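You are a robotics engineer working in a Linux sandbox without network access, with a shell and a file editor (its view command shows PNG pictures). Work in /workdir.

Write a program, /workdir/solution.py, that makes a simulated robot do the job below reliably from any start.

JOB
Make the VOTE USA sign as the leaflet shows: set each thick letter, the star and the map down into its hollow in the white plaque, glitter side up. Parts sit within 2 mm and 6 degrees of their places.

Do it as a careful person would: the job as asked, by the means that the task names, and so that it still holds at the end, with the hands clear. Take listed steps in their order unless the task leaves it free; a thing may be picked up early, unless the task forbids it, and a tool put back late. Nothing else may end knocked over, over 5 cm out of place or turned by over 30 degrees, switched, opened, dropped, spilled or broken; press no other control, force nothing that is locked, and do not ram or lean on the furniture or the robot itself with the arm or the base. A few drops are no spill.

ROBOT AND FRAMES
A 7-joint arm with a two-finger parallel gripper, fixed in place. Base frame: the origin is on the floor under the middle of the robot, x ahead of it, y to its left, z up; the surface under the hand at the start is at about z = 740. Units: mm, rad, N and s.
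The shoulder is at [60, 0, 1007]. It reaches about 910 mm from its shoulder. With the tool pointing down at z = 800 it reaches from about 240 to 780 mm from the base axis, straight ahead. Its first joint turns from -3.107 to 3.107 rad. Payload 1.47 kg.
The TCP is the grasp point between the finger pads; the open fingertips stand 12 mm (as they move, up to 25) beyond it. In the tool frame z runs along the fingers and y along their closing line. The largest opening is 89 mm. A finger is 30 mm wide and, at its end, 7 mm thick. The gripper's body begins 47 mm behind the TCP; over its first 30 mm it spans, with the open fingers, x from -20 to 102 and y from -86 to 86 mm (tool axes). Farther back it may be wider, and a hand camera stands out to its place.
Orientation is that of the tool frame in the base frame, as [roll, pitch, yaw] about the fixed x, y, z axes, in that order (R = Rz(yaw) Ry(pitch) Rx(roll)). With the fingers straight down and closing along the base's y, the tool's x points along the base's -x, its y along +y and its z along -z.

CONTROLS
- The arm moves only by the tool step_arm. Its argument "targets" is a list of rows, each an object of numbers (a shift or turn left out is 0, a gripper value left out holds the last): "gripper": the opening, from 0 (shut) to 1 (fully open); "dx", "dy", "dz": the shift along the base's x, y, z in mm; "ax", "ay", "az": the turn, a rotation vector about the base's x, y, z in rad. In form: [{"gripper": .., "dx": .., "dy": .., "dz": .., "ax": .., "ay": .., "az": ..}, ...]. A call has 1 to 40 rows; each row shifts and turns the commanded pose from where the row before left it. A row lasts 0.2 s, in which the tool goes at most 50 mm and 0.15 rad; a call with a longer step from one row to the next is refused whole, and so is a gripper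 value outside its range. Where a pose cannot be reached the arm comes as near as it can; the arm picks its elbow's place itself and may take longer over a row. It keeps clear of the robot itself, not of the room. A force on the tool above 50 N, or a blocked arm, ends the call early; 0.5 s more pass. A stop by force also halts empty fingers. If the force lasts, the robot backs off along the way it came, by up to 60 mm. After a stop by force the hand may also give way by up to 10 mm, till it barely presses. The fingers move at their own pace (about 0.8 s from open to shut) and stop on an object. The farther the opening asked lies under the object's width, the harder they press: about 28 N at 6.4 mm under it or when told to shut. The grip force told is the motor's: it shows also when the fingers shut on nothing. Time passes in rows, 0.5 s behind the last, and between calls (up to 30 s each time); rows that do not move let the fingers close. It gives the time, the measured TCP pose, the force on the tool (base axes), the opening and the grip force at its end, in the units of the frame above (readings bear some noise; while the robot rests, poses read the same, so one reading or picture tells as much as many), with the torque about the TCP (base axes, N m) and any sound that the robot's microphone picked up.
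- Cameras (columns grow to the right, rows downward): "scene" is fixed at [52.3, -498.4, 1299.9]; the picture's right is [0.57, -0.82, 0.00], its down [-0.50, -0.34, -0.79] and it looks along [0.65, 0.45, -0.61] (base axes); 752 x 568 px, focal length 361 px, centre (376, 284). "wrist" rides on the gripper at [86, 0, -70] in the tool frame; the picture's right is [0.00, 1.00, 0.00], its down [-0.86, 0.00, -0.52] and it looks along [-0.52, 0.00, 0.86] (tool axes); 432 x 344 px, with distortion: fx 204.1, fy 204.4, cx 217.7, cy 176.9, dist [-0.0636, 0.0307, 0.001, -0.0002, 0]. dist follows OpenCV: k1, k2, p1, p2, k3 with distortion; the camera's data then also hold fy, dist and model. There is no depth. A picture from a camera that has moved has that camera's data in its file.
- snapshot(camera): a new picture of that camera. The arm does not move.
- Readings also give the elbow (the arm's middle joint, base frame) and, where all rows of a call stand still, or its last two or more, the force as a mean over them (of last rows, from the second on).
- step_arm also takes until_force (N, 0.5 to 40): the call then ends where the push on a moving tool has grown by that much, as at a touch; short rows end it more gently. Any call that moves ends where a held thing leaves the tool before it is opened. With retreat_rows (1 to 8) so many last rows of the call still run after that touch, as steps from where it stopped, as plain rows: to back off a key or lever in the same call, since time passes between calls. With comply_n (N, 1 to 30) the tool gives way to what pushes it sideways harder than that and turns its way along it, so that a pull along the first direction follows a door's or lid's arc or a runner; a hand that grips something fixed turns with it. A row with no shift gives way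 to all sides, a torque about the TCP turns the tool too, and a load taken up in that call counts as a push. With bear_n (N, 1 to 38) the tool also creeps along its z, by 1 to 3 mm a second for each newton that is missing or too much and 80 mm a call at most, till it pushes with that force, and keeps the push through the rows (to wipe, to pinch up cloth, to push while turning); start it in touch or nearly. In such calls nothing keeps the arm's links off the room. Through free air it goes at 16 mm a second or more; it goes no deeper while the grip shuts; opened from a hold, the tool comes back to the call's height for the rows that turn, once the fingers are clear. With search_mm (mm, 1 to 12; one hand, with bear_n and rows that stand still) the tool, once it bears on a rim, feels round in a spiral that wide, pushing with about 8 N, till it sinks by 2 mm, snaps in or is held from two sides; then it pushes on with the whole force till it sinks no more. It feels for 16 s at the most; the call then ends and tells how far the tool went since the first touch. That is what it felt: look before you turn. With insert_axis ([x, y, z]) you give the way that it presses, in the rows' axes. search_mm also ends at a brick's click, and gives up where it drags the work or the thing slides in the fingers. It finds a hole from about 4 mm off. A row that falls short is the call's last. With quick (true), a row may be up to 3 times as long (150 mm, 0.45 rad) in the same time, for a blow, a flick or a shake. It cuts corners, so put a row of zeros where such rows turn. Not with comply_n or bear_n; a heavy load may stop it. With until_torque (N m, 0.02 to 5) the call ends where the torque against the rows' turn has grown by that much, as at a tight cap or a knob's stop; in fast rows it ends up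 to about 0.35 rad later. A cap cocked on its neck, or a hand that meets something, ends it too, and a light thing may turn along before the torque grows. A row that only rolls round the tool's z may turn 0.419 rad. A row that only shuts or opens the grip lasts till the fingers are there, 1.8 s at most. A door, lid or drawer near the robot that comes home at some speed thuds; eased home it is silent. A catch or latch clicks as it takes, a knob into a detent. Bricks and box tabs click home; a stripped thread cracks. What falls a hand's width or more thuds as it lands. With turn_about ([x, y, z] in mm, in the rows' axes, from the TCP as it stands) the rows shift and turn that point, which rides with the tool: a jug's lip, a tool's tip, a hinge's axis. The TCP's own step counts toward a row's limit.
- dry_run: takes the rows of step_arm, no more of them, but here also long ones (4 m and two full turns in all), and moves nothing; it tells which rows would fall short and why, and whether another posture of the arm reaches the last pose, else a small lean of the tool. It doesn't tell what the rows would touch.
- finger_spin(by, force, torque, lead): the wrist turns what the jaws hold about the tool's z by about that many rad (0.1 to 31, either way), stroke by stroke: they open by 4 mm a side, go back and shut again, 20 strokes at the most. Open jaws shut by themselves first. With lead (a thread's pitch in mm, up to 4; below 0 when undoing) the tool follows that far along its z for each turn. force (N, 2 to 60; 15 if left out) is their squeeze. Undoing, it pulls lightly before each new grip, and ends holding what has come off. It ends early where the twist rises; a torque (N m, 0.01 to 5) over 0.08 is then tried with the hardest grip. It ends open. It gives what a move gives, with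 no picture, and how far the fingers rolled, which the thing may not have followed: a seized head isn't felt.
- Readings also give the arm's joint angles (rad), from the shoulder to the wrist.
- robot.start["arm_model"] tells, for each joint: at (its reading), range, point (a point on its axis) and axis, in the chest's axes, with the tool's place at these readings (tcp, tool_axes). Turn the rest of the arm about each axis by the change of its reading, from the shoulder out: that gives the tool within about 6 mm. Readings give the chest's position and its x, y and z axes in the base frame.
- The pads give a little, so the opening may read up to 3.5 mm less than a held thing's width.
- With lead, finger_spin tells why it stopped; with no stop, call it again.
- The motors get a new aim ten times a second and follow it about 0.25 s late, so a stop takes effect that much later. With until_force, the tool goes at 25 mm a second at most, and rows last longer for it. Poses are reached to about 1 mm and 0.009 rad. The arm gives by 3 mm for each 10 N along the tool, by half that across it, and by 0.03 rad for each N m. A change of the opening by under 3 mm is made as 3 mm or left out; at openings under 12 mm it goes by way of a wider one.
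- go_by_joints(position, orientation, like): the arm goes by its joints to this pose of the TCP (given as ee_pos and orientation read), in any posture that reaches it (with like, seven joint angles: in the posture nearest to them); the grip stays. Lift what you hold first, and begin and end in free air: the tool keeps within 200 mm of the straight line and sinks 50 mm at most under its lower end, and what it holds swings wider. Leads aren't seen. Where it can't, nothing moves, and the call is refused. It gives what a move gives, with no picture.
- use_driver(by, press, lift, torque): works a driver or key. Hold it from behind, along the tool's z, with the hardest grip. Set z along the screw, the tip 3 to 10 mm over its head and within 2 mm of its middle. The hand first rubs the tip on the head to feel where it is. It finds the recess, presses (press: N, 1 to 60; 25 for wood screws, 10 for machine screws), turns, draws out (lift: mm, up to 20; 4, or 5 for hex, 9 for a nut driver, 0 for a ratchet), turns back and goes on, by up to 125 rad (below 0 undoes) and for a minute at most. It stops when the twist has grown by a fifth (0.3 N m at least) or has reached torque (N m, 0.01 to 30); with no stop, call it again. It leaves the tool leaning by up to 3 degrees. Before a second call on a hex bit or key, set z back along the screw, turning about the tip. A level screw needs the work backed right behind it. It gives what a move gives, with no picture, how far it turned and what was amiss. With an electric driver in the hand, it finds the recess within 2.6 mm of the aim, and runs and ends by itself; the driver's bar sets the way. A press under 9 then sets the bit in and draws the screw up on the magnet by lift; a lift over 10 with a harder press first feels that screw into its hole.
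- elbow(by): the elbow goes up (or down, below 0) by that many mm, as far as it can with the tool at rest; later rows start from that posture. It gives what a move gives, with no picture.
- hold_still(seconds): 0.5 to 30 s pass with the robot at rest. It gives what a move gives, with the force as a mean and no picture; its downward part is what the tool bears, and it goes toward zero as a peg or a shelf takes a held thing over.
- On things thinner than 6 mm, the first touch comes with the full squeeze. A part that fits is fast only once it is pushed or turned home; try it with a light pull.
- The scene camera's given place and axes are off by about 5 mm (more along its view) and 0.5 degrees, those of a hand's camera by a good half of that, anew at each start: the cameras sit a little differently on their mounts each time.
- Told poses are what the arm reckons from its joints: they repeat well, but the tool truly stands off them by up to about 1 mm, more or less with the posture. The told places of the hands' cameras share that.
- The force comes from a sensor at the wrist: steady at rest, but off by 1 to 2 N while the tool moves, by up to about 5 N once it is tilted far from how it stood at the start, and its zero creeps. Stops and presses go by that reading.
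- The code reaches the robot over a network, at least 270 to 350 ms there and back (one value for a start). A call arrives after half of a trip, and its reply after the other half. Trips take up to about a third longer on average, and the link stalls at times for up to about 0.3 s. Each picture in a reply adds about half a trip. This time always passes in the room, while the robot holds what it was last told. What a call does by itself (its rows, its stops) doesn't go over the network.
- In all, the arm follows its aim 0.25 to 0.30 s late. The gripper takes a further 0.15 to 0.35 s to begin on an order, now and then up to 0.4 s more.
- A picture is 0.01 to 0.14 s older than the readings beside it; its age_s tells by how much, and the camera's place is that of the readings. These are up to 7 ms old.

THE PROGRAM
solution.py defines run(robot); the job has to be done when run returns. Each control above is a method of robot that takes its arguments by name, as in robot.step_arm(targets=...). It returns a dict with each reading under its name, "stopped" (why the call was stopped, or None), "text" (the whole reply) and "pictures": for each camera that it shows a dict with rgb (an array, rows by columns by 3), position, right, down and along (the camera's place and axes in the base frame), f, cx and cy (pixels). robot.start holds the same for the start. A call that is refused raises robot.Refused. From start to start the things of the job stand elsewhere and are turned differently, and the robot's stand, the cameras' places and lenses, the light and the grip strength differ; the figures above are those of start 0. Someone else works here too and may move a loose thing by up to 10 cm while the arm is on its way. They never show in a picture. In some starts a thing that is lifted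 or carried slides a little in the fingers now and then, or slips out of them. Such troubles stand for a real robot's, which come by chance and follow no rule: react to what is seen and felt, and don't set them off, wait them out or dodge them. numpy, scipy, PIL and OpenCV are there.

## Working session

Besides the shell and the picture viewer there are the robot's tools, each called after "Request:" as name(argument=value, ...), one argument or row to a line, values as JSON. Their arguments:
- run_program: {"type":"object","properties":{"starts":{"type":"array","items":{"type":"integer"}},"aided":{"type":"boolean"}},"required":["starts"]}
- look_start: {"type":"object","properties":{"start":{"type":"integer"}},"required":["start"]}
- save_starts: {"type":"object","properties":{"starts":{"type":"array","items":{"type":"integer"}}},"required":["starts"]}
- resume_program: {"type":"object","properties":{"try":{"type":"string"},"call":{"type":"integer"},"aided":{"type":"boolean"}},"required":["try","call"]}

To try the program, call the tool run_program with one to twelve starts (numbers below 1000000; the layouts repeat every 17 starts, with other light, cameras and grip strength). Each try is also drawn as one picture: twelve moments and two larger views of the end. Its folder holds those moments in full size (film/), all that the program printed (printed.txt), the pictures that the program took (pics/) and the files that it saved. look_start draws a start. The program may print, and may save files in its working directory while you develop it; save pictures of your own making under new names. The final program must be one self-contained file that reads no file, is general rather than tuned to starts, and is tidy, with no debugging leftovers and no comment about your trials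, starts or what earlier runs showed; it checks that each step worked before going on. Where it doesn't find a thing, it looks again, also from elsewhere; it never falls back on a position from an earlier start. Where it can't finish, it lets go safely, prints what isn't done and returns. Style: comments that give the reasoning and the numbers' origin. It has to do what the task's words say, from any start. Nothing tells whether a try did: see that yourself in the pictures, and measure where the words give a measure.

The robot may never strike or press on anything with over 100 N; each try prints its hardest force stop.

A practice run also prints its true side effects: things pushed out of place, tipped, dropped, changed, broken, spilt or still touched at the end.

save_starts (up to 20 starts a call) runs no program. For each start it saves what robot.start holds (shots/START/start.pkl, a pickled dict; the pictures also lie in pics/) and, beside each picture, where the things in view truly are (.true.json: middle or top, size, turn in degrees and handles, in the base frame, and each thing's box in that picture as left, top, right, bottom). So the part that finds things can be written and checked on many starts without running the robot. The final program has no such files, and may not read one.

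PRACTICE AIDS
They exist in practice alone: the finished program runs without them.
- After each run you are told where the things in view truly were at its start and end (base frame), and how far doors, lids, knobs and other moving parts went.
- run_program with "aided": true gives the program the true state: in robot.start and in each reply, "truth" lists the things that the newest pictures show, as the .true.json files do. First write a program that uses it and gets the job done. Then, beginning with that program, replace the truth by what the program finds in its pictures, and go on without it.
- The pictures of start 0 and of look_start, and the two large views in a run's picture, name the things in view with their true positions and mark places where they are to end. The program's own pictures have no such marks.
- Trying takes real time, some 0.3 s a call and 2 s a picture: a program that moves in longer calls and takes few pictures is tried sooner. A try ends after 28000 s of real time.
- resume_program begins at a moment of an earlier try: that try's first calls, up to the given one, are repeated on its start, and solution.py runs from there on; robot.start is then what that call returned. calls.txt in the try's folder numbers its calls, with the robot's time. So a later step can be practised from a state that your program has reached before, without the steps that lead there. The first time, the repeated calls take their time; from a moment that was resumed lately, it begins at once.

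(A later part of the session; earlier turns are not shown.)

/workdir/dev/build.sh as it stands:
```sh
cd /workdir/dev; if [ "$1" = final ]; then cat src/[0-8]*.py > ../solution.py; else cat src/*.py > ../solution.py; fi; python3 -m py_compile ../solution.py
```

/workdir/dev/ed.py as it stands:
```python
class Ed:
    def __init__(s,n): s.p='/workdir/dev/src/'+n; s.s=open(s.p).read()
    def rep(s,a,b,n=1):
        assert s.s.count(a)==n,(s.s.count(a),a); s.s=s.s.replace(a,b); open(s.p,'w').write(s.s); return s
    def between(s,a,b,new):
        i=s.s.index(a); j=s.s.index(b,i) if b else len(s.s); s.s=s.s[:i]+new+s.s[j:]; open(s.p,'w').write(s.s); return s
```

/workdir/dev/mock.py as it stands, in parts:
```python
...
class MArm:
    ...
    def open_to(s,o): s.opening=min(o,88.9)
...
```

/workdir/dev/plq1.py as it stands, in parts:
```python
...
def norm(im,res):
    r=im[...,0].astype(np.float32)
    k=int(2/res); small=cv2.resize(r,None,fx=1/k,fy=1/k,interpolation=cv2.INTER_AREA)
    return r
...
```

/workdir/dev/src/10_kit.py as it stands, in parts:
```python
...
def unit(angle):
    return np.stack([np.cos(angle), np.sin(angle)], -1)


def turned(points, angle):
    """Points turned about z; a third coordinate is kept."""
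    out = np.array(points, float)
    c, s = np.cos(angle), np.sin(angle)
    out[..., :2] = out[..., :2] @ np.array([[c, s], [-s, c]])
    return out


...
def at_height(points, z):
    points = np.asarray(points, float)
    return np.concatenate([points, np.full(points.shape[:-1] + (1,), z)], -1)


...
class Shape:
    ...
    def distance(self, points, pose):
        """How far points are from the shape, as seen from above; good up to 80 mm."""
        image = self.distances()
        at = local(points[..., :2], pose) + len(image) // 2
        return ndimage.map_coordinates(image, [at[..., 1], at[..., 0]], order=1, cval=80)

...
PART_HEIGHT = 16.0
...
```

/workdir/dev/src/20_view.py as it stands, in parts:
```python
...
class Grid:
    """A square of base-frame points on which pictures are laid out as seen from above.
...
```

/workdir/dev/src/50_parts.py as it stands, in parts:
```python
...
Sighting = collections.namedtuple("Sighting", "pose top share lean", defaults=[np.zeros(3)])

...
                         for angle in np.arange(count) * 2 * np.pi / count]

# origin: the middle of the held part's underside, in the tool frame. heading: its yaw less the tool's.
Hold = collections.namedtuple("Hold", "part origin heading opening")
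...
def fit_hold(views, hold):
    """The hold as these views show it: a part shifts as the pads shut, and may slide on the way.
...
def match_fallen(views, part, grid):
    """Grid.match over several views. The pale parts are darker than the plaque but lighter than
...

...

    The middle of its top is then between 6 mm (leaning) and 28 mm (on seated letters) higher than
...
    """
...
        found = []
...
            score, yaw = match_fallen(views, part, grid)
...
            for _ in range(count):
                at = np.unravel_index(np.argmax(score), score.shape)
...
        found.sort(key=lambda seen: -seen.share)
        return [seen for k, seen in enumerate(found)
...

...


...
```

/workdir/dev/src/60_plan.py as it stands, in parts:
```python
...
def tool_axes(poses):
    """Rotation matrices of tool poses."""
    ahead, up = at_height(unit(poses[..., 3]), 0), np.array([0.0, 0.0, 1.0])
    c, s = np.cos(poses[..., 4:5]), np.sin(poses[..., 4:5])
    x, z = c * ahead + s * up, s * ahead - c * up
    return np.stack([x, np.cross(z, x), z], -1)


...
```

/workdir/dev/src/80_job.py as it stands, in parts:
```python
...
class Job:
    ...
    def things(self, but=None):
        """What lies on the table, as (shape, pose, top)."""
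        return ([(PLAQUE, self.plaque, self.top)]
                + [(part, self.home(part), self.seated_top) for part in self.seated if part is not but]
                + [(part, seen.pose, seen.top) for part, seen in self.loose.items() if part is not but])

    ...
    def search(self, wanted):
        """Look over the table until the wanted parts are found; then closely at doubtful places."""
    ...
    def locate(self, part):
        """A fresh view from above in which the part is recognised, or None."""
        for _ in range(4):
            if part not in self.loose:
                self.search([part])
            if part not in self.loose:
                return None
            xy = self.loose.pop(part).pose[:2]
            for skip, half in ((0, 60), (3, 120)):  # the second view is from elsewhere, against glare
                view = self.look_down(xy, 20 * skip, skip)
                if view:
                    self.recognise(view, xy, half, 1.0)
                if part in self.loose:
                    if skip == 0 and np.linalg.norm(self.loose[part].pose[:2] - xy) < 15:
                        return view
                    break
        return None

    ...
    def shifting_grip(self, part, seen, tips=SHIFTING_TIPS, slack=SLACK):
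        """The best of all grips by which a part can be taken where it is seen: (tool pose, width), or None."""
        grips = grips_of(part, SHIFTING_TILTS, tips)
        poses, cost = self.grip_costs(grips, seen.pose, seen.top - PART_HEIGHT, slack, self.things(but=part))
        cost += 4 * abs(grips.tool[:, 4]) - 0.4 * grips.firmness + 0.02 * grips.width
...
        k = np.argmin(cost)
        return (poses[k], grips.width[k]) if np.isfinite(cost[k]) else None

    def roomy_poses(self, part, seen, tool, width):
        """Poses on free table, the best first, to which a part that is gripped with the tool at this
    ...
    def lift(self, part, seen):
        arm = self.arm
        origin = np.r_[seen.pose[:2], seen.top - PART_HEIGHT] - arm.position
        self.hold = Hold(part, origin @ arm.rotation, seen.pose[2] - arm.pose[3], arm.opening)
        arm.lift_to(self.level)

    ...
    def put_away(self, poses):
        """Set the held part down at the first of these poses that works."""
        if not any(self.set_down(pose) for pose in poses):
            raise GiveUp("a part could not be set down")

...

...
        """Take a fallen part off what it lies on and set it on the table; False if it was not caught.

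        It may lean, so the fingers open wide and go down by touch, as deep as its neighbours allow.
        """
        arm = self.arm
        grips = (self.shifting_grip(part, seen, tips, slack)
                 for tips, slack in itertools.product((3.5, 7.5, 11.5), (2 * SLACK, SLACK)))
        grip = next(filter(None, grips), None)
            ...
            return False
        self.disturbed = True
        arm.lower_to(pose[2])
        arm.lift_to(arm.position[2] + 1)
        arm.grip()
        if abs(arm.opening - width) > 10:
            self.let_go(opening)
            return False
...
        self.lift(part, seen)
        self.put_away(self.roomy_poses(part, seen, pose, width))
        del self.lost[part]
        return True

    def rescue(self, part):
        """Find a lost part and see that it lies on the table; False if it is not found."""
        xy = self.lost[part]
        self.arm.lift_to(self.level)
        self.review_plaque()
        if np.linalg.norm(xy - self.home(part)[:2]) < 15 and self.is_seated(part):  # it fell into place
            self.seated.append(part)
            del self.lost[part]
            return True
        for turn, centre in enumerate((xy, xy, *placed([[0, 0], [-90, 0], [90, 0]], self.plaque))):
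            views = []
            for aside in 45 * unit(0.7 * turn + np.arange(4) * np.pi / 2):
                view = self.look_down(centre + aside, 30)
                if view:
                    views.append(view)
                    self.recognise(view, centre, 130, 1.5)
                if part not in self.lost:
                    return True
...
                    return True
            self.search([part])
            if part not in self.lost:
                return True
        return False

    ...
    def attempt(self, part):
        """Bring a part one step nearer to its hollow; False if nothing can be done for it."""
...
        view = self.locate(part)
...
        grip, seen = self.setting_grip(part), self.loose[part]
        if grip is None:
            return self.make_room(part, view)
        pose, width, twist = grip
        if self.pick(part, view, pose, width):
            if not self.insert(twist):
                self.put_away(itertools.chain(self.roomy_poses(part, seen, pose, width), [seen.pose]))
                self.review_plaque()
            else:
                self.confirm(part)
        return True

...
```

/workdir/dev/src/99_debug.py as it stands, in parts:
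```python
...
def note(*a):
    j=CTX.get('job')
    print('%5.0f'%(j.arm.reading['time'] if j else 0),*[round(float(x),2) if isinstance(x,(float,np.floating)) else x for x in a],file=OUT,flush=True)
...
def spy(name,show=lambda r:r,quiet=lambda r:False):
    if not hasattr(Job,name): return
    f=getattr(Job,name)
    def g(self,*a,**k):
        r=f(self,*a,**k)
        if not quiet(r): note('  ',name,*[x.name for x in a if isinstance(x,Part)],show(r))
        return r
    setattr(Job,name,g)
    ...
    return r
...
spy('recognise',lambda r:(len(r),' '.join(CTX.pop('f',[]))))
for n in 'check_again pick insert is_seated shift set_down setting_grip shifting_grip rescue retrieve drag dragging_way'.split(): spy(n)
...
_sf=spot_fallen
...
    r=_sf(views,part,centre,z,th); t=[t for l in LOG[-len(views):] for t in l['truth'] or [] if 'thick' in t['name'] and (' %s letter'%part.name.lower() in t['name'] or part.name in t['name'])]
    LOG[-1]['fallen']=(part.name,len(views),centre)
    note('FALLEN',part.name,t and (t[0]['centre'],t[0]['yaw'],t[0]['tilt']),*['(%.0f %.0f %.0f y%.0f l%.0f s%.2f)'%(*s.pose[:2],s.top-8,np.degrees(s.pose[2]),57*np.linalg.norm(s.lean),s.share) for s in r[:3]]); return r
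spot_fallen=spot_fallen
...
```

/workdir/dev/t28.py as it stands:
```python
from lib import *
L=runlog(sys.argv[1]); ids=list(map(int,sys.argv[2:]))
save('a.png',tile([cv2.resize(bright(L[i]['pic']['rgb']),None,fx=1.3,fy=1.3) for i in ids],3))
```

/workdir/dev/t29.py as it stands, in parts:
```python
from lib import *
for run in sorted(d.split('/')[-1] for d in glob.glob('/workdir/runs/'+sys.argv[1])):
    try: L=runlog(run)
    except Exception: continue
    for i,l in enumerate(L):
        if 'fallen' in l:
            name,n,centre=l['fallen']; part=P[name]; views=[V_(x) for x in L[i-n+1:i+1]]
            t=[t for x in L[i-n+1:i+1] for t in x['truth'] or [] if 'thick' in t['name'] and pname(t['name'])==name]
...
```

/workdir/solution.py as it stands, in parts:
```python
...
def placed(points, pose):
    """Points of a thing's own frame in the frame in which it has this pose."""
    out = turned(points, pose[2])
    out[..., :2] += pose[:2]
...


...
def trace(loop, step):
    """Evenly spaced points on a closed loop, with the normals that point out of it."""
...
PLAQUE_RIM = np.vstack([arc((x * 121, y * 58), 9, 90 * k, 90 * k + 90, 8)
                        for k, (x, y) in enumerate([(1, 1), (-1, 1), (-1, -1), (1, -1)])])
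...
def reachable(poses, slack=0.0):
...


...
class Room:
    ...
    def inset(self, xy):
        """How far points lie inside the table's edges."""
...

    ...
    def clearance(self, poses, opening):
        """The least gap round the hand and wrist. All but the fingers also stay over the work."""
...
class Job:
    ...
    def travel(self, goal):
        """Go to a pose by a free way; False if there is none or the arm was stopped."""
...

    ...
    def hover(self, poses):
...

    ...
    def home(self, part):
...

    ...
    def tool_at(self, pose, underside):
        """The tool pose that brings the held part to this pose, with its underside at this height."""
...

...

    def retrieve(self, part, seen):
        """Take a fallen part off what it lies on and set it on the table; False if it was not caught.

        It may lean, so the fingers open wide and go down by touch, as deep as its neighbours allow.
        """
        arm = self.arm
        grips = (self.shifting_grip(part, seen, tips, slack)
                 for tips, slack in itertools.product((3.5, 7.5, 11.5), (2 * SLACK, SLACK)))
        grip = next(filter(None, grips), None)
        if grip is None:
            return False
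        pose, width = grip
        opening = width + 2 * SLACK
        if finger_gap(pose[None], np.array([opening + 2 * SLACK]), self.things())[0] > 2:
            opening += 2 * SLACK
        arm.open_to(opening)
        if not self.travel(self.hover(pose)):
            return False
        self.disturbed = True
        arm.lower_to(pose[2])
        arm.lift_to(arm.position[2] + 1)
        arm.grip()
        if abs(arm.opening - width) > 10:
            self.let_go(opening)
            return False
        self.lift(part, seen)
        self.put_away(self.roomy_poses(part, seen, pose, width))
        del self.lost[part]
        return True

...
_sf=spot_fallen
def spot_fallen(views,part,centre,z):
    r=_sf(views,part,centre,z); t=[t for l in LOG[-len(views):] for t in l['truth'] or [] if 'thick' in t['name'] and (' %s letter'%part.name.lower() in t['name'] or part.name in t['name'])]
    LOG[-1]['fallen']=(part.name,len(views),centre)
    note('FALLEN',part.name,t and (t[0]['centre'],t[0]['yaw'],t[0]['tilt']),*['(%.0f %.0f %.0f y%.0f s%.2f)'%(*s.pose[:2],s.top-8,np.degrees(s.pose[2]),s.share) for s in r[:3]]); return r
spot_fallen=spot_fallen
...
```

```bash
cd /workdir/dev; cat > /tmp/e.py <<'E'
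from ed import Ed
e=Ed('50_parts.py')
e.between('def spot_fallen',None,'''def spot_fallen(views, part, centre, z, things):
    """Sightings, the likeliest first, of a part that has fallen on one of the things; z is the table's.

    The middle of its top is then between 6 mm (leaning) and 28 mm (on seated letters) higher than
    on the table. Where a level outline matches only roughly, leaning ones are tried.
    """
    def best_of(centre, half, leans, count):
        found = []
        for top, lean in itertools.product(z + PART_HEIGHT + np.arange(6, 29, 5.5), leans):
            grid = Grid(centre, half + part.radius, 1.5, top, lean)
            score, yaw = match_fallen(views, part, grid)
            score *= np.linalg.norm(grid.xy - centre[:2], axis=-1) < half
            for shape, pose, below in things:  # it cannot lie within them
                score *= (shape.distance(grid.xy, pose) > 3) | (grid.points[..., 2] > below + 8)
            for _ in range(count):
                at = np.unravel_index(np.argmax(score), score.shape)
                found.append(Sighting(np.r_[grid.xy[at], yaw[at]], grid.points[at][2], score[at], lean))
                score[np.linalg.norm(grid.xy - grid.xy[at], axis=-1) < 18] = 0
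        found.sort(key=lambda seen: -seen.share)
        return [seen for k, seen in enumerate(found)
                if all(np.linalg.norm(seen.pose[:2] - better.pose[:2]) > 18 for better in found[:k])][:count]

    found = best_of(centre, 130, LEANS[:1], 4)
    if found[0].share < 0.75:
        found = [best_of(rough.pose, 12, LEANS, 1)[0] for rough in found]
    return sorted((seen for seen in found if seen.share > 0.5), key=lambda seen: -seen.share)


def upright(part, seen):
    """A level sighting with the same middle as a leaning one, and how much lower the part reaches."""
    axes = Rotation.from_rotvec(seen.lean).as_matrix()
    middle = np.r_[seen.pose[:2], seen.top] - axes[:, 2] * PART_HEIGHT / 2
    drop = (axes[2, 2] - 1) * PART_HEIGHT / 2 - np.min(turned(part.outer, seen.pose[2]) @ axes[2, :2])
    return seen._replace(pose=np.r_[middle[:2], seen.pose[2]], top=middle[2] + PART_HEIGHT / 2), drop
''')
e.rep('''# origin: the middle of the held''','''LEANS = [np.zeros(3)] + [at_height(slope * unit(angle), 0) for slope, count in ((0.35, 8), (0.7, 14))
                         for angle in np.arange(count) * 2 * np.pi / count]

# origin: the middle of the held''')
e=Ed('80_job.py')
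e.between('            for seen in spot_fallen(views','            self.search([part])\n            if part not in self.lost','''            for seen in spot_fallen(views, part, centre, self.room.z, self.things()) if views else []:
                if self.retrieve(part, *upright(part, seen)):
                    return True
''')
e.rep('def retrieve(self, part, seen):','def retrieve(self, part, seen, drop):')
e.rep('''        self.lift(part, seen)
        self.put_away(self.roomy_poses(part, seen, pose, width))''','''        seen = seen._replace(top=seen.top - drop)  # it is set down on its lowest corner
        self.lift(part, seen)
        self.put_away(self.roomy_poses(part, seen, pose, width))''')
e.rep('''        cost += 4 * abs(grips.tool[:, 4]) - 0.4 * grips.firmness + 0.02 * grips.width
''','''        cost += 4 * abs(grips.tool[:, 4]) - 0.4 * grips.firmness + 0.02 * grips.width
        cost += 25 * np.cross(seen.lean, tool_axes(poses)[..., 1])[:, 2] ** 2  # the sides that still stand upright
''')
e.rep('''        view = self.locate(part)
        if view is None:
            return False
        grip, seen''','''        last = self.loose[part].pose if part in self.loose else self.plaque
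        view = self.locate(part)
        if view is None:  # it may lean, or lie on something
            self.lost.setdefault(part, last[:2])
            return part not in self.given_up
        grip, seen''')
e=Ed('99_debug.py')
e.rep('def spot_fallen(views,part,centre,z):\n    r=_sf(views,part,centre,z)','def spot_fallen(views,part,centre,z,th):\n    r=_sf(views,part,centre,z,th)')
e.rep("y%.0f s%.2f)'%(*s.pose[:2],s.top-8,np.degrees(s.pose[2]),s.share)","y%.0f l%.0f s%.2f)'%(*s.pose[:2],s.top-8,np.degrees(s.pose[2]),57*np.linalg.norm(s.lean),s.share)")
e.rep("spy('recognise'","_fh=fit_hold\ndef fit_hold(views,hold):\n    r=_fh(views,hold); note('   hold',r.origin-hold.origin,57.3*(r.heading-hold.heading)); return r\nspy('recognise'")
E
PYTHONPATH=. python3 /tmp/e.py; sed -i "s/r=spot_fallen(views,part,centre,l\['room'\]\[1\])/r=spot_fallen(views,part,centre,l['room'][1],job_at(l).things())/" t29.py; python3 t29.py '0[12]*'; python3 t28.py 020_start48 71 72 73 74
```

```text
020 37 32 V (320, 536, 765, -52, 12) (318 537 760 y-54 l0 s0.80) (347 541 760 y66 l0 s0.55) (317 562 760 y126 l0 s0.54) 1s
020 37 45 O (374, 428, 766, -60, 0) (373 428 765 y6 l0 s0.89) 0s
020 37 58 T (352, 452, 766, -47, 0) (351 452 765 y-48 l0 s0.77) 1s
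020 37 71 E (395, 443, 766, -52, 0) (395 442 765 y-54 l0 s0.80) 1s
020 37 88 S (266, 564, 776, 130, 0) (265 563 771 y132 l0 s0.84) 0s
020 37 112 map (383, 410, 766, -51, 0) (383 410 765 y-54 l20 s0.61) (353 404 759 y-54 l20 s0.51) 62s
020 42 29 V (355, 279, 766, 140, 0) (356 279 765 y138 l0 s0.81) (278 187 759 y18 l0 s0.59) 1s
020 42 42 O (326, 303, 766, -168, 0) (326 303 765 y6 l0 s0.90) 0s
020 42 55 T (326, 411, 766, 140, 0) (326 410 765 y138 l0 s0.81) (257 348 759 y138 l0 s0.51) (383 354 759 y-42 l0 s0.50) 1s
020 42 68 E (643, 147, 764, 130, 0) (643 147 765 y132 l0 s0.84) 1s
020 42 81 U (270, 323, 776, 141, 0) (269 324 776 y144 l0 s0.86) (328 282 759 y-54 l0 s0.52) (374 328 759 y-36 l0 s0.52) 1s
020 42 94 S (188, 405, 766, 140, 0) (188 404 765 y138 l0 s0.88) 0s
020 42 107 A (273, 399, 769, 126, 20) (274 401 765 y120 l20 s0.75) 18s
020 42 120 star (294, 406, 766, -90, 0) (292 406 759 y54 l20 s0.72) (216 402 759 y66 l0 s0.71) 10s
020 42 133 map (292, 426, 770, 144, 14) (291 425 770 y144 l20 s0.79) (265 439 759 y144 l20 s0.51) 62s
020 48 28 V (410, 26, 766, -90, 0) (411 26 765 y-90 l0 s0.81) 1s
020 48 41 O (373, 39, 766, -150, 0) (374 39 765 y6 l0 s0.88) 0s
020 48 74 T (525, -75, 748, -58, 180) (459 -189 756 y-54 l40 s0.55) (464 -38 759 y-96 l0 s0.52) (446 -168 759 y-54 l20 s0.51) 14s
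020 48 102 E (362, -118, 766, -93, 0) (362 -117 765 y-90 l0 s0.85) 1s
020 48 115 U (464, 57, 776, -88, 0) (465 57 776 y-90 l0 s0.84) (408 76 759 y90 l0 s0.54) 1s
020 48 128 S (394, 42, 766, -93, 0) (395 42 765 y90 l0 s0.85) 0s
020 48 141 A (382, 15, 771, -96, 27) (382 13 770 y-90 l20 s0.73) (462 88 759 y84 l20 s0.55) 18s
020 48 154 star (397, -60, 766, 131, 0) (446 -104 759 y48 l0 s0.76) (399 -59 765 y60 l0 s0.71) 1s
021 58 68 U (519, 219, 757, 145, 42) (517 222 756 y144 l40 s0.83) (528 205 756 y150 l40 s0.58) 14s
021 58 123 star (481, 294, 766, -50, 0) (479 293 760 y24 l0 s0.58) 10s
```

View /workdir/dev/a.png

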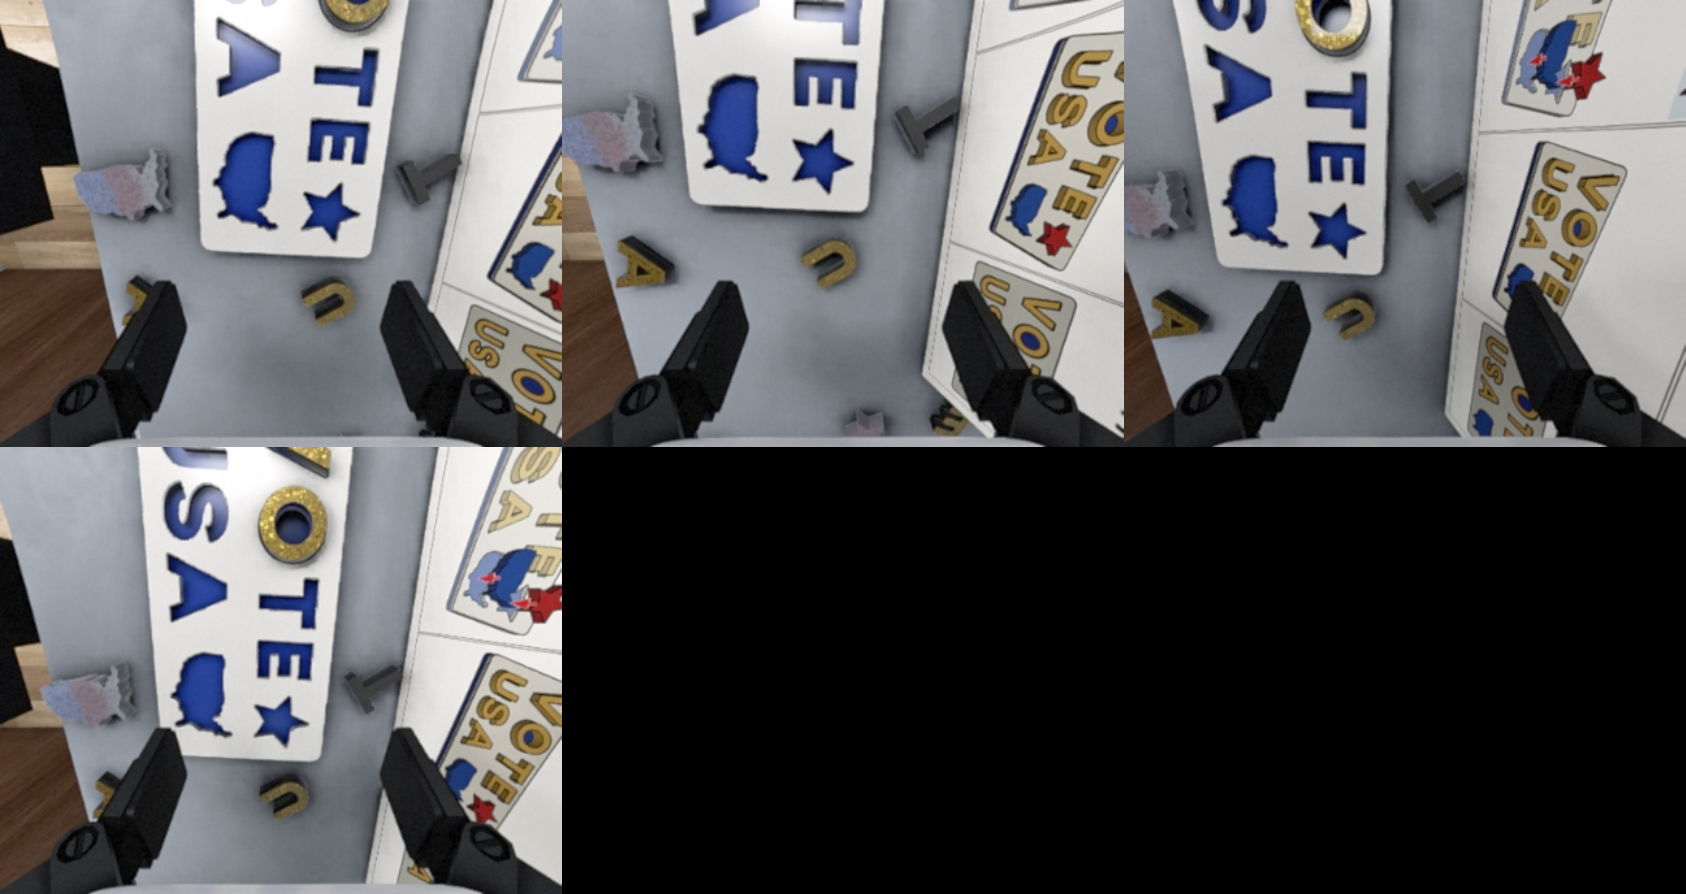

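```bash
cd /workdir/dev; cat droptest.py; cat > /tmp/e.py <<'E'
from ed import Ed
Ed('50_parts.py').rep("    return sorted((seen for seen in found if seen.share > 0.5), key=lambda seen: -seen.share)","    return sorted((seen for seen in found if seen.share > (0.65 if part.gold else 0.5)), key=lambda seen: -seen.share)")
E
PYTHONPATH=. python3 /tmp/e.py
cat > droptest2.py <<'E'

# development only: lets every part fall once on an edge (a loose part, the plaque's rim, a seated part)
_ins=Job.insert; DROPPED=set()
def insert(self,twist):
    part=self.hold.part
    if part not in DROPPED:
        DROPPED.add(part); rng=np.random.default_rng(int(self.plaque[0]*1000)+len(DROPPED))
        for _ in range(30):
            kind=rng.choice(['loose','rim','seated'],p=[.45,.4,.15])
            if kind=='loose' and self.loose: xy=list(self.loose.values())[rng.integers(len(self.loose))].pose[:2]+rng.uniform(15,28)*unit(rng.uniform(0,7))
            elif kind=='seated' and self.seated: xy=self.home(self.seated[rng.integers(len(self.seated))])[:2]+rng.uniform(15,28)*unit(rng.uniform(0,7))
            else:
                p,n=trace(PLAQUE_RIM,5); k=rng.integers(len(p)); xy=placed(p[k]+n[k]*rng.uniform(-3,12),self.plaque)
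            g=self.hover(self.tool_at(np.r_[xy,self.home(part)[2]+twist+rng.uniform(-.7,.7)],752))
            if self.room.inset(xy)>60 and reachable(g) and self.room.clearance(g,45)>15 and self.travel(g):
                note('DROP',part.name,kind,xy); self.arm.open_to(self.hold.opening+10); raise Slipped
    return _ins(self,twist)
Job.insert=insert
E
sh build.sh; cat droptest2.py >> ../solution.py; python3 mock.py 7 | grep -cE 'FAIL|NO'
```

```text
_insert=Job.insert; DROPPED=set(); RNG=[]
def insert(self,twist):
    part=self.hold.part; arm=self.arm
    if part in DROPPED: return _insert(self,twist)
    if not RNG: RNG.append(np.random.default_rng(int(abs(self.plaque[0])*1000)))
    rng=RNG[0]; DROPPED.add(part); kind=rng.uniform()
    goal=self.hover(self.tool_at(self.home(part)+[0,0,twist],752))
    if kind<.2:
        self.travel(goal+np.r_[rng.normal(0,2,2),0,0,0]); arm.lift_to(arm.aim[2]-18)
    else:
        xy=placed(rng.uniform(-1,1,2)*[135,72],self.plaque) if kind<.85 or not self.loose else list(self.loose.values())[0].pose[:2]+rng.normal(0,15,2)
        self.travel(unwound(np.r_[xy,goal[2:]]))
    note('DROP',part.name,'%.2f'%kind,local(arm.position[:2],self.plaque))
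    arm.open_to(arm.opening+20); arm.lift_to(self.level+10)
    if kind>=.2: self.travel(arm.aim+np.r_[rng.uniform(-35,35,2),0,0,0])
    raise Slipped
Job.insert=insert
0
```

Request:
run_program(
  starts=[68,76,80,72],
  aided=true,
)

```text
start 68: the program ran to its end; ended at 6452 s after 3306 calls; force stops 1, the hardest at 50 N; side effects: none; picture: runs/022_start68/film.png
truly, at the start (base frame, mm): sign plaque middle [398.0, 309.0, 749.0], turned -52.0 degrees; thick v letter middle [659.0, -3.0, 748.0], turned -31.0 degrees; thick o letter middle [530.0, 152.0, 748.0], turned 130.0 degrees; thick t letter middle [591.0, 190.0, 748.0], turned 27.0 degrees; thick e letter middle [551.0, -65.0, 748.0], turned -162.0 degrees; thick u letter middle [783.0, 148.0, 748.0], turned -157.0 degrees; thick s letter middle [668.0, 120.0, 748.0], turned -48.0 degrees; thick a letter middle [376.0, 149.0, 748.0], turned 105.0 degrees; thick red star middle [443.0, 60.0, 748.0], turned 103.0 degrees; thick glitter map inlay middle [566.0, 54.0, 748.0], turned -50.0 degrees; door middle [228.0, -581.0, 999.0], turned to 0.0 degrees (shut 0.0, open 100.0)
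truly, at the end (base frame, mm): sign plaque middle [399.0, 305.0, 749.0], turned -53.0 degrees; thick v letter middle [365.0, 403.0, 760.0], turned -53.0 degrees; thick o letter middle [395.0, 362.0, 760.0], turned 84.0 degrees; thick t letter middle [403.0, 431.0, 760.0], turned -46.0 degrees; thick e letter middle [451.0, 290.0, 760.0], turned -52.0 degrees; thick u letter middle [718.0, 77.0, 748.0], turned 146.0 degrees; thick s letter middle [341.0, 327.0, 760.0], turned 127.0 degrees; thick a letter middle [433.0, 400.0, 753.0], turned -44.0 degrees; thick red star middle [480.0, 246.0, 760.0], turned -16.0 degrees; thick glitter map inlay middle [420.0, 225.0, 760.0], turned -53.0 degrees; sign leaflet middle [602.0, 382.0, 873.0], turned -45.0 degrees; clamp frame middle [152.0, 562.0, 757.0], turned -43.0 degrees; frame rest middle [152.0, 562.0, 746.0], turned -45.0 degrees
truly, parts that move: door turns from 0 (shut) to 100 (open) degrees: 0 at the start, 0 to 0 on the way, 0 at the end
Not in the plaque: T, U, A

start 76: the program did not end by itself; ended at 25597 s after 12661 calls; force stops 1, the hardest at 50 N; side effects: mb base on the floor; mb nut1 on the floor; mb nut2 on the floor; mb nut2 was pushed out of place; mb nut0 was pushed out of place; mb rest was pushed out of place; picture: runs/022_start76/film.png
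truly, at the start (base frame, mm): sign plaque middle [302.0, 364.0, 749.0], turned 141.0 degrees; thick v letter middle [649.0, 25.0, 748.0], turned 74.0 degrees; thick o letter middle [515.0, 171.0, 748.0], turned -22.0 degrees; thick t letter middle [722.0, 91.0, 748.0], turned 131.0 degrees; thick e letter middle [580.0, -37.0, 748.0], turned -41.0 degrees; thick u letter middle [653.0, 157.0, 748.0], turned 20.0 degrees; thick s letter middle [481.0, 29.0, 748.0], turned -109.0 degrees; thick a letter middle [272.0, 184.0, 748.0], turned -163.0 degrees; thick red star middle [402.0, 189.0, 748.0], turned 82.0 degrees; thick glitter map inlay middle [568.0, 72.0, 748.0], turned -138.0 degrees; sign leaflet middle [551.0, 411.0, 873.0], turned -45.0 degrees; thumb nut middle [105.0, 446.0, 746.0], turned -45.0 degrees; clamp frame middle [152.0, 562.0, 757.0], turned -43.0 degrees; frame rest middle [152.0, 562.0, 746.0], turned -45.0 degrees; thumb nut middle [50.0, 473.0, 746.0], turned -45.0 degrees
truly, at the end (base frame, mm): sign plaque middle [309.0, 355.0, 749.0], turned 137.0 degrees; thick v letter middle [564.0, -103.0, 748.0], turned -116.0 degrees; thick o letter middle [322.0, 300.0, 760.0], turned -47.0 degrees; thick t letter middle [519.0, 222.0, 751.0], turned -122.0 degrees; thick e letter middle [180.0, 314.0, 748.0], turned 68.0 degrees; thick u letter middle [401.0, 314.0, 760.0], turned 137.0 degrees; thick s letter middle [492.0, 210.0, 757.0], turned -118.0 degrees; thick a letter middle [438.0, 137.0, 748.0], turned -142.0 degrees; thick red star middle [451.0, 347.0, 748.0], turned -101.0 degrees; thick glitter map inlay middle [275.0, 431.0, 760.0], turned 137.0 degrees; clamp frame middle [227.0, 557.0, 757.0], turned -5.0 degrees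; frame rest middle [209.0, 551.0, 746.0], turned -21.0 degrees; thumb nut middle [120.0, 367.0, 746.0], turned 27.0 degrees; sign leaflet middle [567.0, 422.0, 873.0], turned -46.0 degrees
Not in the plaque: V, T, E, S, A, star

start 80: the program ran to its end; ended at 6674 s after 3323 calls; force stops 1, the hardest at 50 N; side effects: none; picture: runs/022_start80/film.png
truly, at the start (base frame, mm): sign plaque middle [446.0, -69.0, 749.0], turned -90.0 degrees; thick v letter middle [339.0, -343.0, 748.0], turned 59.0 degrees; thick o letter middle [361.0, -261.0, 748.0], turned -165.0 degrees; thick t letter middle [484.0, -393.0, 748.0], turned -119.0 degrees; thick e letter middle [507.0, -290.0, 748.0], turned -60.0 degrees; thick u letter middle [409.0, -344.0, 748.0], turned -88.0 degrees; thick s letter middle [321.0, -434.0, 748.0], turned 74.0 degrees; thick a letter middle [400.0, -437.0, 748.0], turned 139.0 degrees; thick red star middle [502.0, -474.0, 748.0], turned 33.0 degrees; thick glitter map inlay middle [323.0, -12.0, 748.0], turned 57.0 degrees; sign leaflet middle [651.0, -145.0, 873.0], turned -90.0 degrees
truly, at the end (base frame, mm): sign plaque middle [422.0, -67.0, 749.0], turned -79.0 degrees; thick v letter middle [435.0, 36.0, 760.0], turned -78.0 degrees; thick o letter middle [445.0, -15.0, 760.0], turned -164.0 degrees; thick t letter middle [407.0, -263.0, 748.0], turned 146.0 degrees; thick e letter middle [462.0, -104.0, 760.0], turned -78.0 degrees; thick u letter middle [373.0, 21.0, 760.0], turned -78.0 degrees; thick s letter middle [381.0, -21.0, 760.0], turned -79.0 degrees; thick a letter middle [391.0, -69.0, 760.0], turned -79.0 degrees; thick red star middle [471.0, -156.0, 760.0], turned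 29.0 degrees; thick glitter map inlay middle [406.0, -148.0, 760.0], turned -78.0 degrees; sign leaflet middle [654.0, -146.0, 873.0], turned -90.0 degrees; thumb nut middle [340.0, 241.0, 746.0], turned -90.0 degrees; clamp frame middle [455.0, 290.0, 757.0], turned -88.0 degrees; thumb nut middle [320.0, 299.0, 746.0], turned -90.0 degrees; frame rest middle [455.0, 290.0, 746.0], turned -90.0 degrees
Not in the plaque: T

start 72: the program ran to its end; ended at 7357 s after 3651 calls; force stops 0; side effects: none; picture: runs/022_start72/film.png
truly, at the start (base frame, mm): sign plaque middle [294.0, 409.0, 749.0], turned -45.0 degrees; thick v letter middle [652.0, 171.0, 748.0], turned -132.0 degrees; thick o letter middle [364.0, 129.0, 748.0], turned -69.0 degrees; thick t letter middle [404.0, 227.0, 748.0], turned 68.0 degrees; thick e letter middle [503.0, 67.0, 748.0], turned -146.0 degrees; thick u letter middle [537.0, 233.0, 748.0], turned -34.0 degrees; thick s letter middle [169.0, 339.0, 748.0], turned -62.0 degrees; thick a letter middle [282.0, 230.0, 748.0], turned -19.0 degrees; thick red star middle [727.0, 290.0, 748.0], turned 73.0 degrees; thick glitter map inlay middle [497.0, 162.0, 748.0], turned -40.0 degrees; sign leaflet middle [432.0, 531.0, 873.0], turned -46.0 degrees; thumb nut middle [-1.0, 552.0, 746.0], turned -45.0 degrees; clamp frame middle [46.0, 668.0, 757.0], turned -43.0 degrees; frame rest middle [46.0, 668.0, 746.0], turned -45.0 degrees
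truly, at the end (base frame, mm): sign plaque middle [293.0, 381.0, 749.0], turned -45.0 degrees; thick v letter middle [247.0, 473.0, 760.0], turned -45.0 degrees; thick o letter middle [282.0, 438.0, 760.0], turned 138.0 degrees; thick t letter middle [317.0, 403.0, 760.0], turned -45.0 degrees; thick e letter middle [156.0, 557.0, 754.0], turned -10.0 degrees; thick u letter middle [457.0, 305.0, 748.0], turned 129.0 degrees; thick s letter middle [233.0, 396.0, 760.0], turned -45.0 degrees; thick a letter middle [447.0, 349.0, 748.0], turned -172.0 degrees; thick red star middle [384.0, 335.0, 760.0], turned -117.0 degrees; thick glitter map inlay middle [325.0, 305.0, 760.0], turned -45.0 degrees; sign leaflet middle [432.0, 531.0, 873.0], turned -46.0 degrees; thumb nut middle [-1.0, 552.0, 746.0], turned -45.0 degrees; clamp frame middle [46.0, 668.0, 757.0], turned -43.0 degrees; frame rest middle [46.0, 668.0, 746.0], turned -45.0 degrees; thumb nut middle [-56.0, 579.0, 746.0], turned -45.0 degrees
Not in the plaque: E, U, A
```

```bash
cd /workdir/dev; ls -la ../runs/022_start*/log.pkl; for r in 68 72 76 80; do echo == $r; grep -E 'DROP|FALLEN|rescue [a-zA-Z]* (True|False)|retrieve [a-zA-Z]* (True|False)|SLIP|Error' ../runs/022_start$r/notes.txt | awk '$2=="DROP"{n=0; printf "\n%s %s %s:",$1,$3,$4; next} {n++; if (n<=4) { if ($2=="FALLEN") {s=$0; sub(/ *[0-9]+ FALLEN /,"",s); gsub(/\.0/,"",s); printf " F %s",substr(s,1,62)} else printf " [%s %s %s]",$2,$3,$4 }}' | cut -c1-260; echo; done
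```

```text
-rw-r--r-- 1 agent agent 493055271 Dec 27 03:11 ../runs/022_start68/log.pkl
-rw-r--r-- 1 agent agent 596880324 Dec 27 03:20 ../runs/022_start72/log.pkl
-rw-r--r-- 1 agent agent 944315292 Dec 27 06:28 ../runs/022_start76/log.pkl
-rw-r--r-- 1 agent agent 391570518 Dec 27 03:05 ../runs/022_start80/log.pkl
== 68

141 V loose: [rescue V True]
243 O rim: F O ([457, 163, 756], 151, 25) (459 162 754 y6 l20 s0.89) [retrieve O True] [rescue O True]
394 T seated: F T ([403, 431, 760], -46, 90) F T ([403, 431, 760], -46, 90) F T ([403, 431, 760], -46, 90) F T ([403, 431, 760], -46, 90)
1064 E rim: [rescue E True]
1172 U loose: F U ([718, 77, 748], 146, 180) F U ([718, 77, 748], 146, 180) F U ([718, 77, 748], 146, 180) F U ([718, 77, 748], 146, 180)
3005 S seated: F S ([462, 304, 776], -41, 0) (462 305 776 y138 l0 s0.85) [retrieve S True] [rescue S True]
3138 A rim: F A ([433, 400, 753], -44, 90) F A ([433, 400, 753], -44, 90) F A ([433, 400, 753], -44, 90) F A ([433, 400, 753], -44, 90)
3737 star loose: [rescue star True]
3836 map rim: F map ([405, 157, 757], -28, 28) (419 222 760 y306 l0 s0.82) (40 [retrieve map False] [retrieve map False] [rescue map True]

== 72

217 V loose: [rescue V True]
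351 O loose: F O ([487, 180, 764], 140, 0) (486 178 765 y6 l0 s0.90) [retrieve O True] [rescue O True]
532 T seated: F T ([237, 468, 771], -49, 20) (235 465 770 y312 l20 s0.78) [retrieve T True] [rescue T True] F T ([237, 468, 771], -50, 20)
1688 E rim: F E ([169, 528, 754], 33, 90) F E ([169, 528, 754], 33, 90) F E ([169, 528, 754], 33, 90) F E ([169, 528, 754], 33, 90)
2336 U rim: F U ([456, 307, 748], 133, 180) F U ([456, 307, 748], 133, 180) F U ([456, 307, 748], 133, 180) F U ([456, 307, 748], 133, 180)
3104 S loose: F S ([506, 147, 764], -13, 0) (505 146 765 y168 l0 s0.88) [retrieve S True] [rescue S True]
3251 A rim: F A ([448, 348, 754], -174, 148) F A ([448, 348, 754], -174, 148) F A ([448, 348, 754], -174, 148) F A ([448, 348, 754], -174, 148)
3916 star loose: [rescue star True] [rescue star True] [rescue star True] F star ([484, 174, 764], -124, 0)
4251 map rim: F map ([199, 501, 761], -16, 21) (198 502 758 y342 l20 s0.90) [retrieve map True] [rescue map True] F E ([150, 547, 754], -9, 90)

== 76

163 V loose: F V ([564, -103, 748], -116, 180) F V ([564, -103, 748], -116, 180) F V ([564, -103, 748], -116, 180) F V ([564, -103, 748], -116, 180)
1159 O rim: F O ([336, 445, 758], 176, 30) (338 449 754 y6 l20 s0.88) [retrieve O True] [rescue O True] [SLIP T go/travel/insert]
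3963 E rim: F E ([180, 314, 748], 68, 180) [rescue E True] F E ([180, 314, 748], 68, 180) [rescue E True]
6746 U rim: F U ([338, 417, 766], 114, 0) (338 418 765 y114 l0 s0.86) [retrieve U True] [rescue U True]
6916 S seated: F S ([430, 360, 759], 118, 35) (432 364 754 y108 l40 s0.83) [SLIP S go/travel/set_down] F S ([494, 243, 757], -130, 90) F S ([494, 243, 757], -130, 90)
7756 A loose: F A ([438, 137, 748], -142, 180) F A ([438, 137, 748], -142, 180) F A ([438, 137, 748], -142, 180) F A ([438, 137, 748], -142, 180)
8645 star rim: F star ([414, 375, 759], -103, 32) (414 380 756 y36 l40 s0.60) [retrieve star False] F star ([416, 382, 756], -125, 28) F star ([416, 382, 756], -125, 28) (217 399 760 y66 l0 s0.66)
9498 map rim: F map ([438, 359, 766], 170, 30) (437 359 759 y168 l20 s0.57) [retrieve map False] F map ([449, 361, 759], 168, 18) (449 360 759 y168 l20 s0.76) [retrieve map False]

== 80

146 V rim: [rescue V True]
1193 O rim: F O ([368, 4, 765], -49, 4) (368 3 765 y6 l0 s0.89) [retrieve O True] [rescue O True]
1348 T rim: F T ([407, -263, 748], 146, 180) F T ([407, -263, 748], 146, 180) F T ([407, -263, 748], 146, 180) F T ([407, -263, 748], 146, 180)
2090 E rim: [rescue E True]
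2183 U rim: F U ([368, -88, 759], -111, 39) (364 -88 756 y240 l40 s0.84) [SLIP U lift_to/lift/retrieve] F U ([367, -89, 758], -100, 36) (362 -89 757 y258 l40 s0.85) [SLIP U lift_to/lift/retrieve]
2456 S rim: [rescue S True] F S ([364, -68, 758], 59, 31) (360 -68 760 y54 l40 s0.86) [retrieve S True] [rescue S True]
2775 A seated: F A ([442, -41, 770], -103, 22) (442 -45 764 y258 l20 s0.78) [SLIP A lift_to/lift/retrieve] F A ([439, -41, 771], -89, 25) (438 -43 765 y276 l20 s0.73) [retrieve A True]
2989 star rim: F star ([549, -153, 760], 161, 129) (478 -164 760 y54 l0 s0.81) [retrieve star False] F star ([549, -153, 760], 161, 129) (478 -164 760 y54 l0 s0.88) [retrieve star False]
3579 map loose: F map ([533, -75, 765], -99, 3) (420 -141 760 y270 l0 s0.93) (53 [retrieve map False] [retrieve map False] [rescue map True]
```

```bash
cd /workdir/dev; rm ../runs/022_start76/log.pkl; df -h . | tail -1; grep -nE 'STOP|SLIP|retrieve [a-zA-Z]* True|pick [a-zA-Z]* True|drag [a-zA-Z]* True|Error|END' ../runs/022_start76/notes.txt | cut -c1-140 | awk 'NR>8' | head -70
```

```text
/dev/vda        252G  7.1G   75G   9% /
2730: 6820    retrieve U True
2739: 6846    pick U True
2755: 6909    pick S True
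2772: 6977 SLIP S go/travel/set_down [470.9  247.5  831.7   -0.63   0.  ] 32.8 stopped in row 6: the held thing left the tool; the commanded
3114: 7753    pick A True
3473: 8629    pick star True
3830: 9490    pick map True
7607:18080 STOP lower_to/drag/make_room [ 0.15  1.16  5.8  -0.    0.  ] [0.4, 2.7, -1.0] 0.0 stopped in row 36: the force on the tool change
7609:18086    drag star True
7700:18300 STOP go/travel/look_down [ 43.23 -44.14   0.27   0.    -0.  ] [0.3, 3.2, -1.2] 88.8  reach
7702:18302 STOP go/travel/look_down [ 21.8  -61.57   0.47   0.26  -0.25] [0.1, 3.2, -1.3] 88.8  reach
7710:18324 STOP go/travel/look_down [71.28 71.16 -0.03 -0.    0.  ] [0.6, 2.7, -1.7] 88.8  reach
7712:18326 STOP go/travel/look_down [54.25 49.51  0.07 -0.26 -0.25] [0.6, 2.7, -1.8] 88.8  reach
10719:25229 STOP lower_to/drag/make_room [-1.79  0.81  6.1   0.01  0.  ] [0.6, 3.2, 1.3] 0.0 stopped in row 36: the force on the tool change
10721:25239    drag star True
10752:25306 STOP lower_to/drag/make_room [ 1.18 -0.28  5.8  -0.    0.01] [1.0, 3.3, 1.3] 0.0 stopped in row 36: the force on the tool change
10754:25316    drag map True
10769:25343    pick map True
10772:25351 STOP lower_to/insert/insert [-0.35 -2.59  5.69 -0.    0.  ] [1.0, 2.9, 1.0] 40.4 stopped in row 6: the force on the tool changed
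10775:25364 SLIP map lower_to/insert/insert [274.6  436.1  799.2   -1.18  -0.  ] 20.0 stopped in row 3: the force on the tool changed by as 
10792:25450    retrieve map True
10801:25472 SLIP map lift_to/lift/pick [377.6  144.2  831.7    0.28   0.  ] 29.6 stopped in row 6: the held thing left the tool; the command
10813:25511    pick map True
10832:25596 END OUmap 758.13 cpu 8003.59
```

```bash
cd /workdir/dev; f=../runs/022_start76/notes.txt; grep -nE 'STOP|track_plaque|travel' $f | awk '$0!~/look_down \[/' | cut -c1-130 | head -12; sed -n 7590,7612p $f | cut -c1-150; grep -c . $f; grep -n 'force stop\|50 N\|above 50' ../runs/022_start76/calls.txt | head; grep -h 'STOP' ../runs/022_start68/notes.txt ../runs/022_start80/notes.txt | grep -v 'changed by' | cut -c1-220 | head; head -5 ../runs/022_start76/calls.txt
```

```text
500: 1322 SLIP T go/travel/insert [477.   237.5  832.     2.38   0.  ] 26.4 stopped in row 15: the held thing left the tool; the c
2772: 6977 SLIP S go/travel/set_down [470.9  247.5  831.7   -0.63   0.  ] 32.8 stopped in row 6: the held thing left the tool; the
7607:18080 STOP lower_to/drag/make_room [ 0.15  1.16  5.8  -0.    0.  ] [0.4, 2.7, -1.0] 0.0 stopped in row 36: the force on the t
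7701:18301    travel False
7703:18303    travel False
7711:18325    travel False
7713:18328    travel False
10719:25229 STOP lower_to/drag/make_room [-1.79  0.81  6.1   0.01  0.  ] [0.6, 3.2, 1.3] 0.0 stopped in row 36: the force on the t
10752:25306 STOP lower_to/drag/make_room [ 1.18 -0.28  5.8  -0.    0.01] [1.0, 3.3, 1.3] 0.0 stopped in row 36: the force on the t
10772:25351 STOP lower_to/insert/insert [-0.35 -2.59  5.69 -0.    0.  ] [1.0, 2.9, 1.0] 40.4 stopped in row 6: the force on the to
18037 #3688 look_down/search/locate [119.3  252.1  831.4    0.26   0.25]
18037    recognise (0, 'T0.58 E0.74 S0.50 A0.47 star0.17 map0.17')
18040 #3689 look_down/search/locate [104.5  336.3  831.5    0.26   0.25]
18040    recognise (1, 'T0.20 E0.29 S0.28 A0.30 star0.24 map0.21')
18044 #3690 look_down/search/locate [ 88.1  502.5  831.8    0.26   0.25]
18044    recognise (1, 'V0.37 T0.53 E0.29 S0.25 A0.27 star0.25 map0.21')
18048 #3691 look_down/search/locate [ 67.7  282.   831.1    0.26   0.25]
18048    recognise (0, 'V0.53 T0.51 E0.30 S0.25 A0.31 map0.21')
18051 #3692 look_down/search/locate [ 71.1  318.4  832.2    0.26   0.25]
18051    recognise (2, 'V0.25 T0.34 S0.29 A0.31 star0.25 map0.21')
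18051    locate A None
18055 #3693 look_down/locate/attempt [353.7  369.6  833.1    0.26   0.25]
18055    recognise (1, 'V0.27 T0.30 E0.31 S0.25 A0.28 star0.94 map0.52')
18055    setting_grip star None
18055    shifting_grip star None
18055    shift star False
18055    dragging_way star (array([400.18, 383.47, 782.9 ,   3.18,   0.2 ]), array([ 38.59, -10.53]))
18080 STOP lower_to/drag/make_room [ 0.15  1.16  5.8  -0.    0.  ] [0.4, 2.7, -1.0] 0.0 stopped in row 36: the force on the tool changed by as much as
18084   dragmove [-0.74  1.29  1.9   0.   -0.  ] [-1.5, 3.4, 3.7]
18086    drag star True
18094 #3694 look_down/locate/attempt [438.5  312.6  832.2    1.31   0.25]
18094    recognise (2, 'V0.27 T0.36 E0.23 A0.37 star0.76 map0.56')
18094    setting_grip star None
10832
 1248 STOP go/travel/look_down [ 40.13 -39.81  -0.13  -0.    -0.  ] [0.4, 0.2, -0.6] 88.9  reach
 1250 STOP go/travel/look_down [ 18.67 -57.38  -0.13   0.26  -0.25] [0.3, 0.3, -0.8] 88.9  reach
 1270 STOP go/travel/look_down [69.85 70.5  -0.13  0.   -0.  ] [0.1, -0.5, -1.3] 88.9  reach
 1272 STOP go/travel/look_down [52.71 48.95 -0.23 -0.26 -0.25] [0.1, -0.5, -1.2] 88.9  reach
 1372 STOP go/travel/look_down [ 40.23 -39.71  -0.03  -0.     0.  ] [0.2, 0.4, -0.8] 88.9  reach
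 1375 STOP go/travel/look_down [ 18.77 -57.08   0.17   0.26  -0.25] [0.1, 0.4, -0.8] 88.9  reach
 1377 STOP go/travel/look_down [  3.   -43.57   0.08   0.52  -0.12] [0.1, 0.3, -0.8] 88.9  reach
 1393 STOP go/travel/look_down [97.66 97.7  -0.13  0.   -0.  ] [0.0, 0.6, -1.0] 88.9  reach
 1395 STOP go/travel/look_down [70.16 94.68 -0.13 -0.26 -0.25] [0.1, 0.6, -1.0] 88.9  reach
 1397 STOP go/travel/look_down [19.75 52.83  0.03 -0.51 -0.12] [0.2, 0.4, -1.2] 88.9  reach
1 0.2 s snapshot
2 4.1 s step_arm
3 5.6 s step_arm
4 6.0 s snapshot
5 8.1 s step_arm
```

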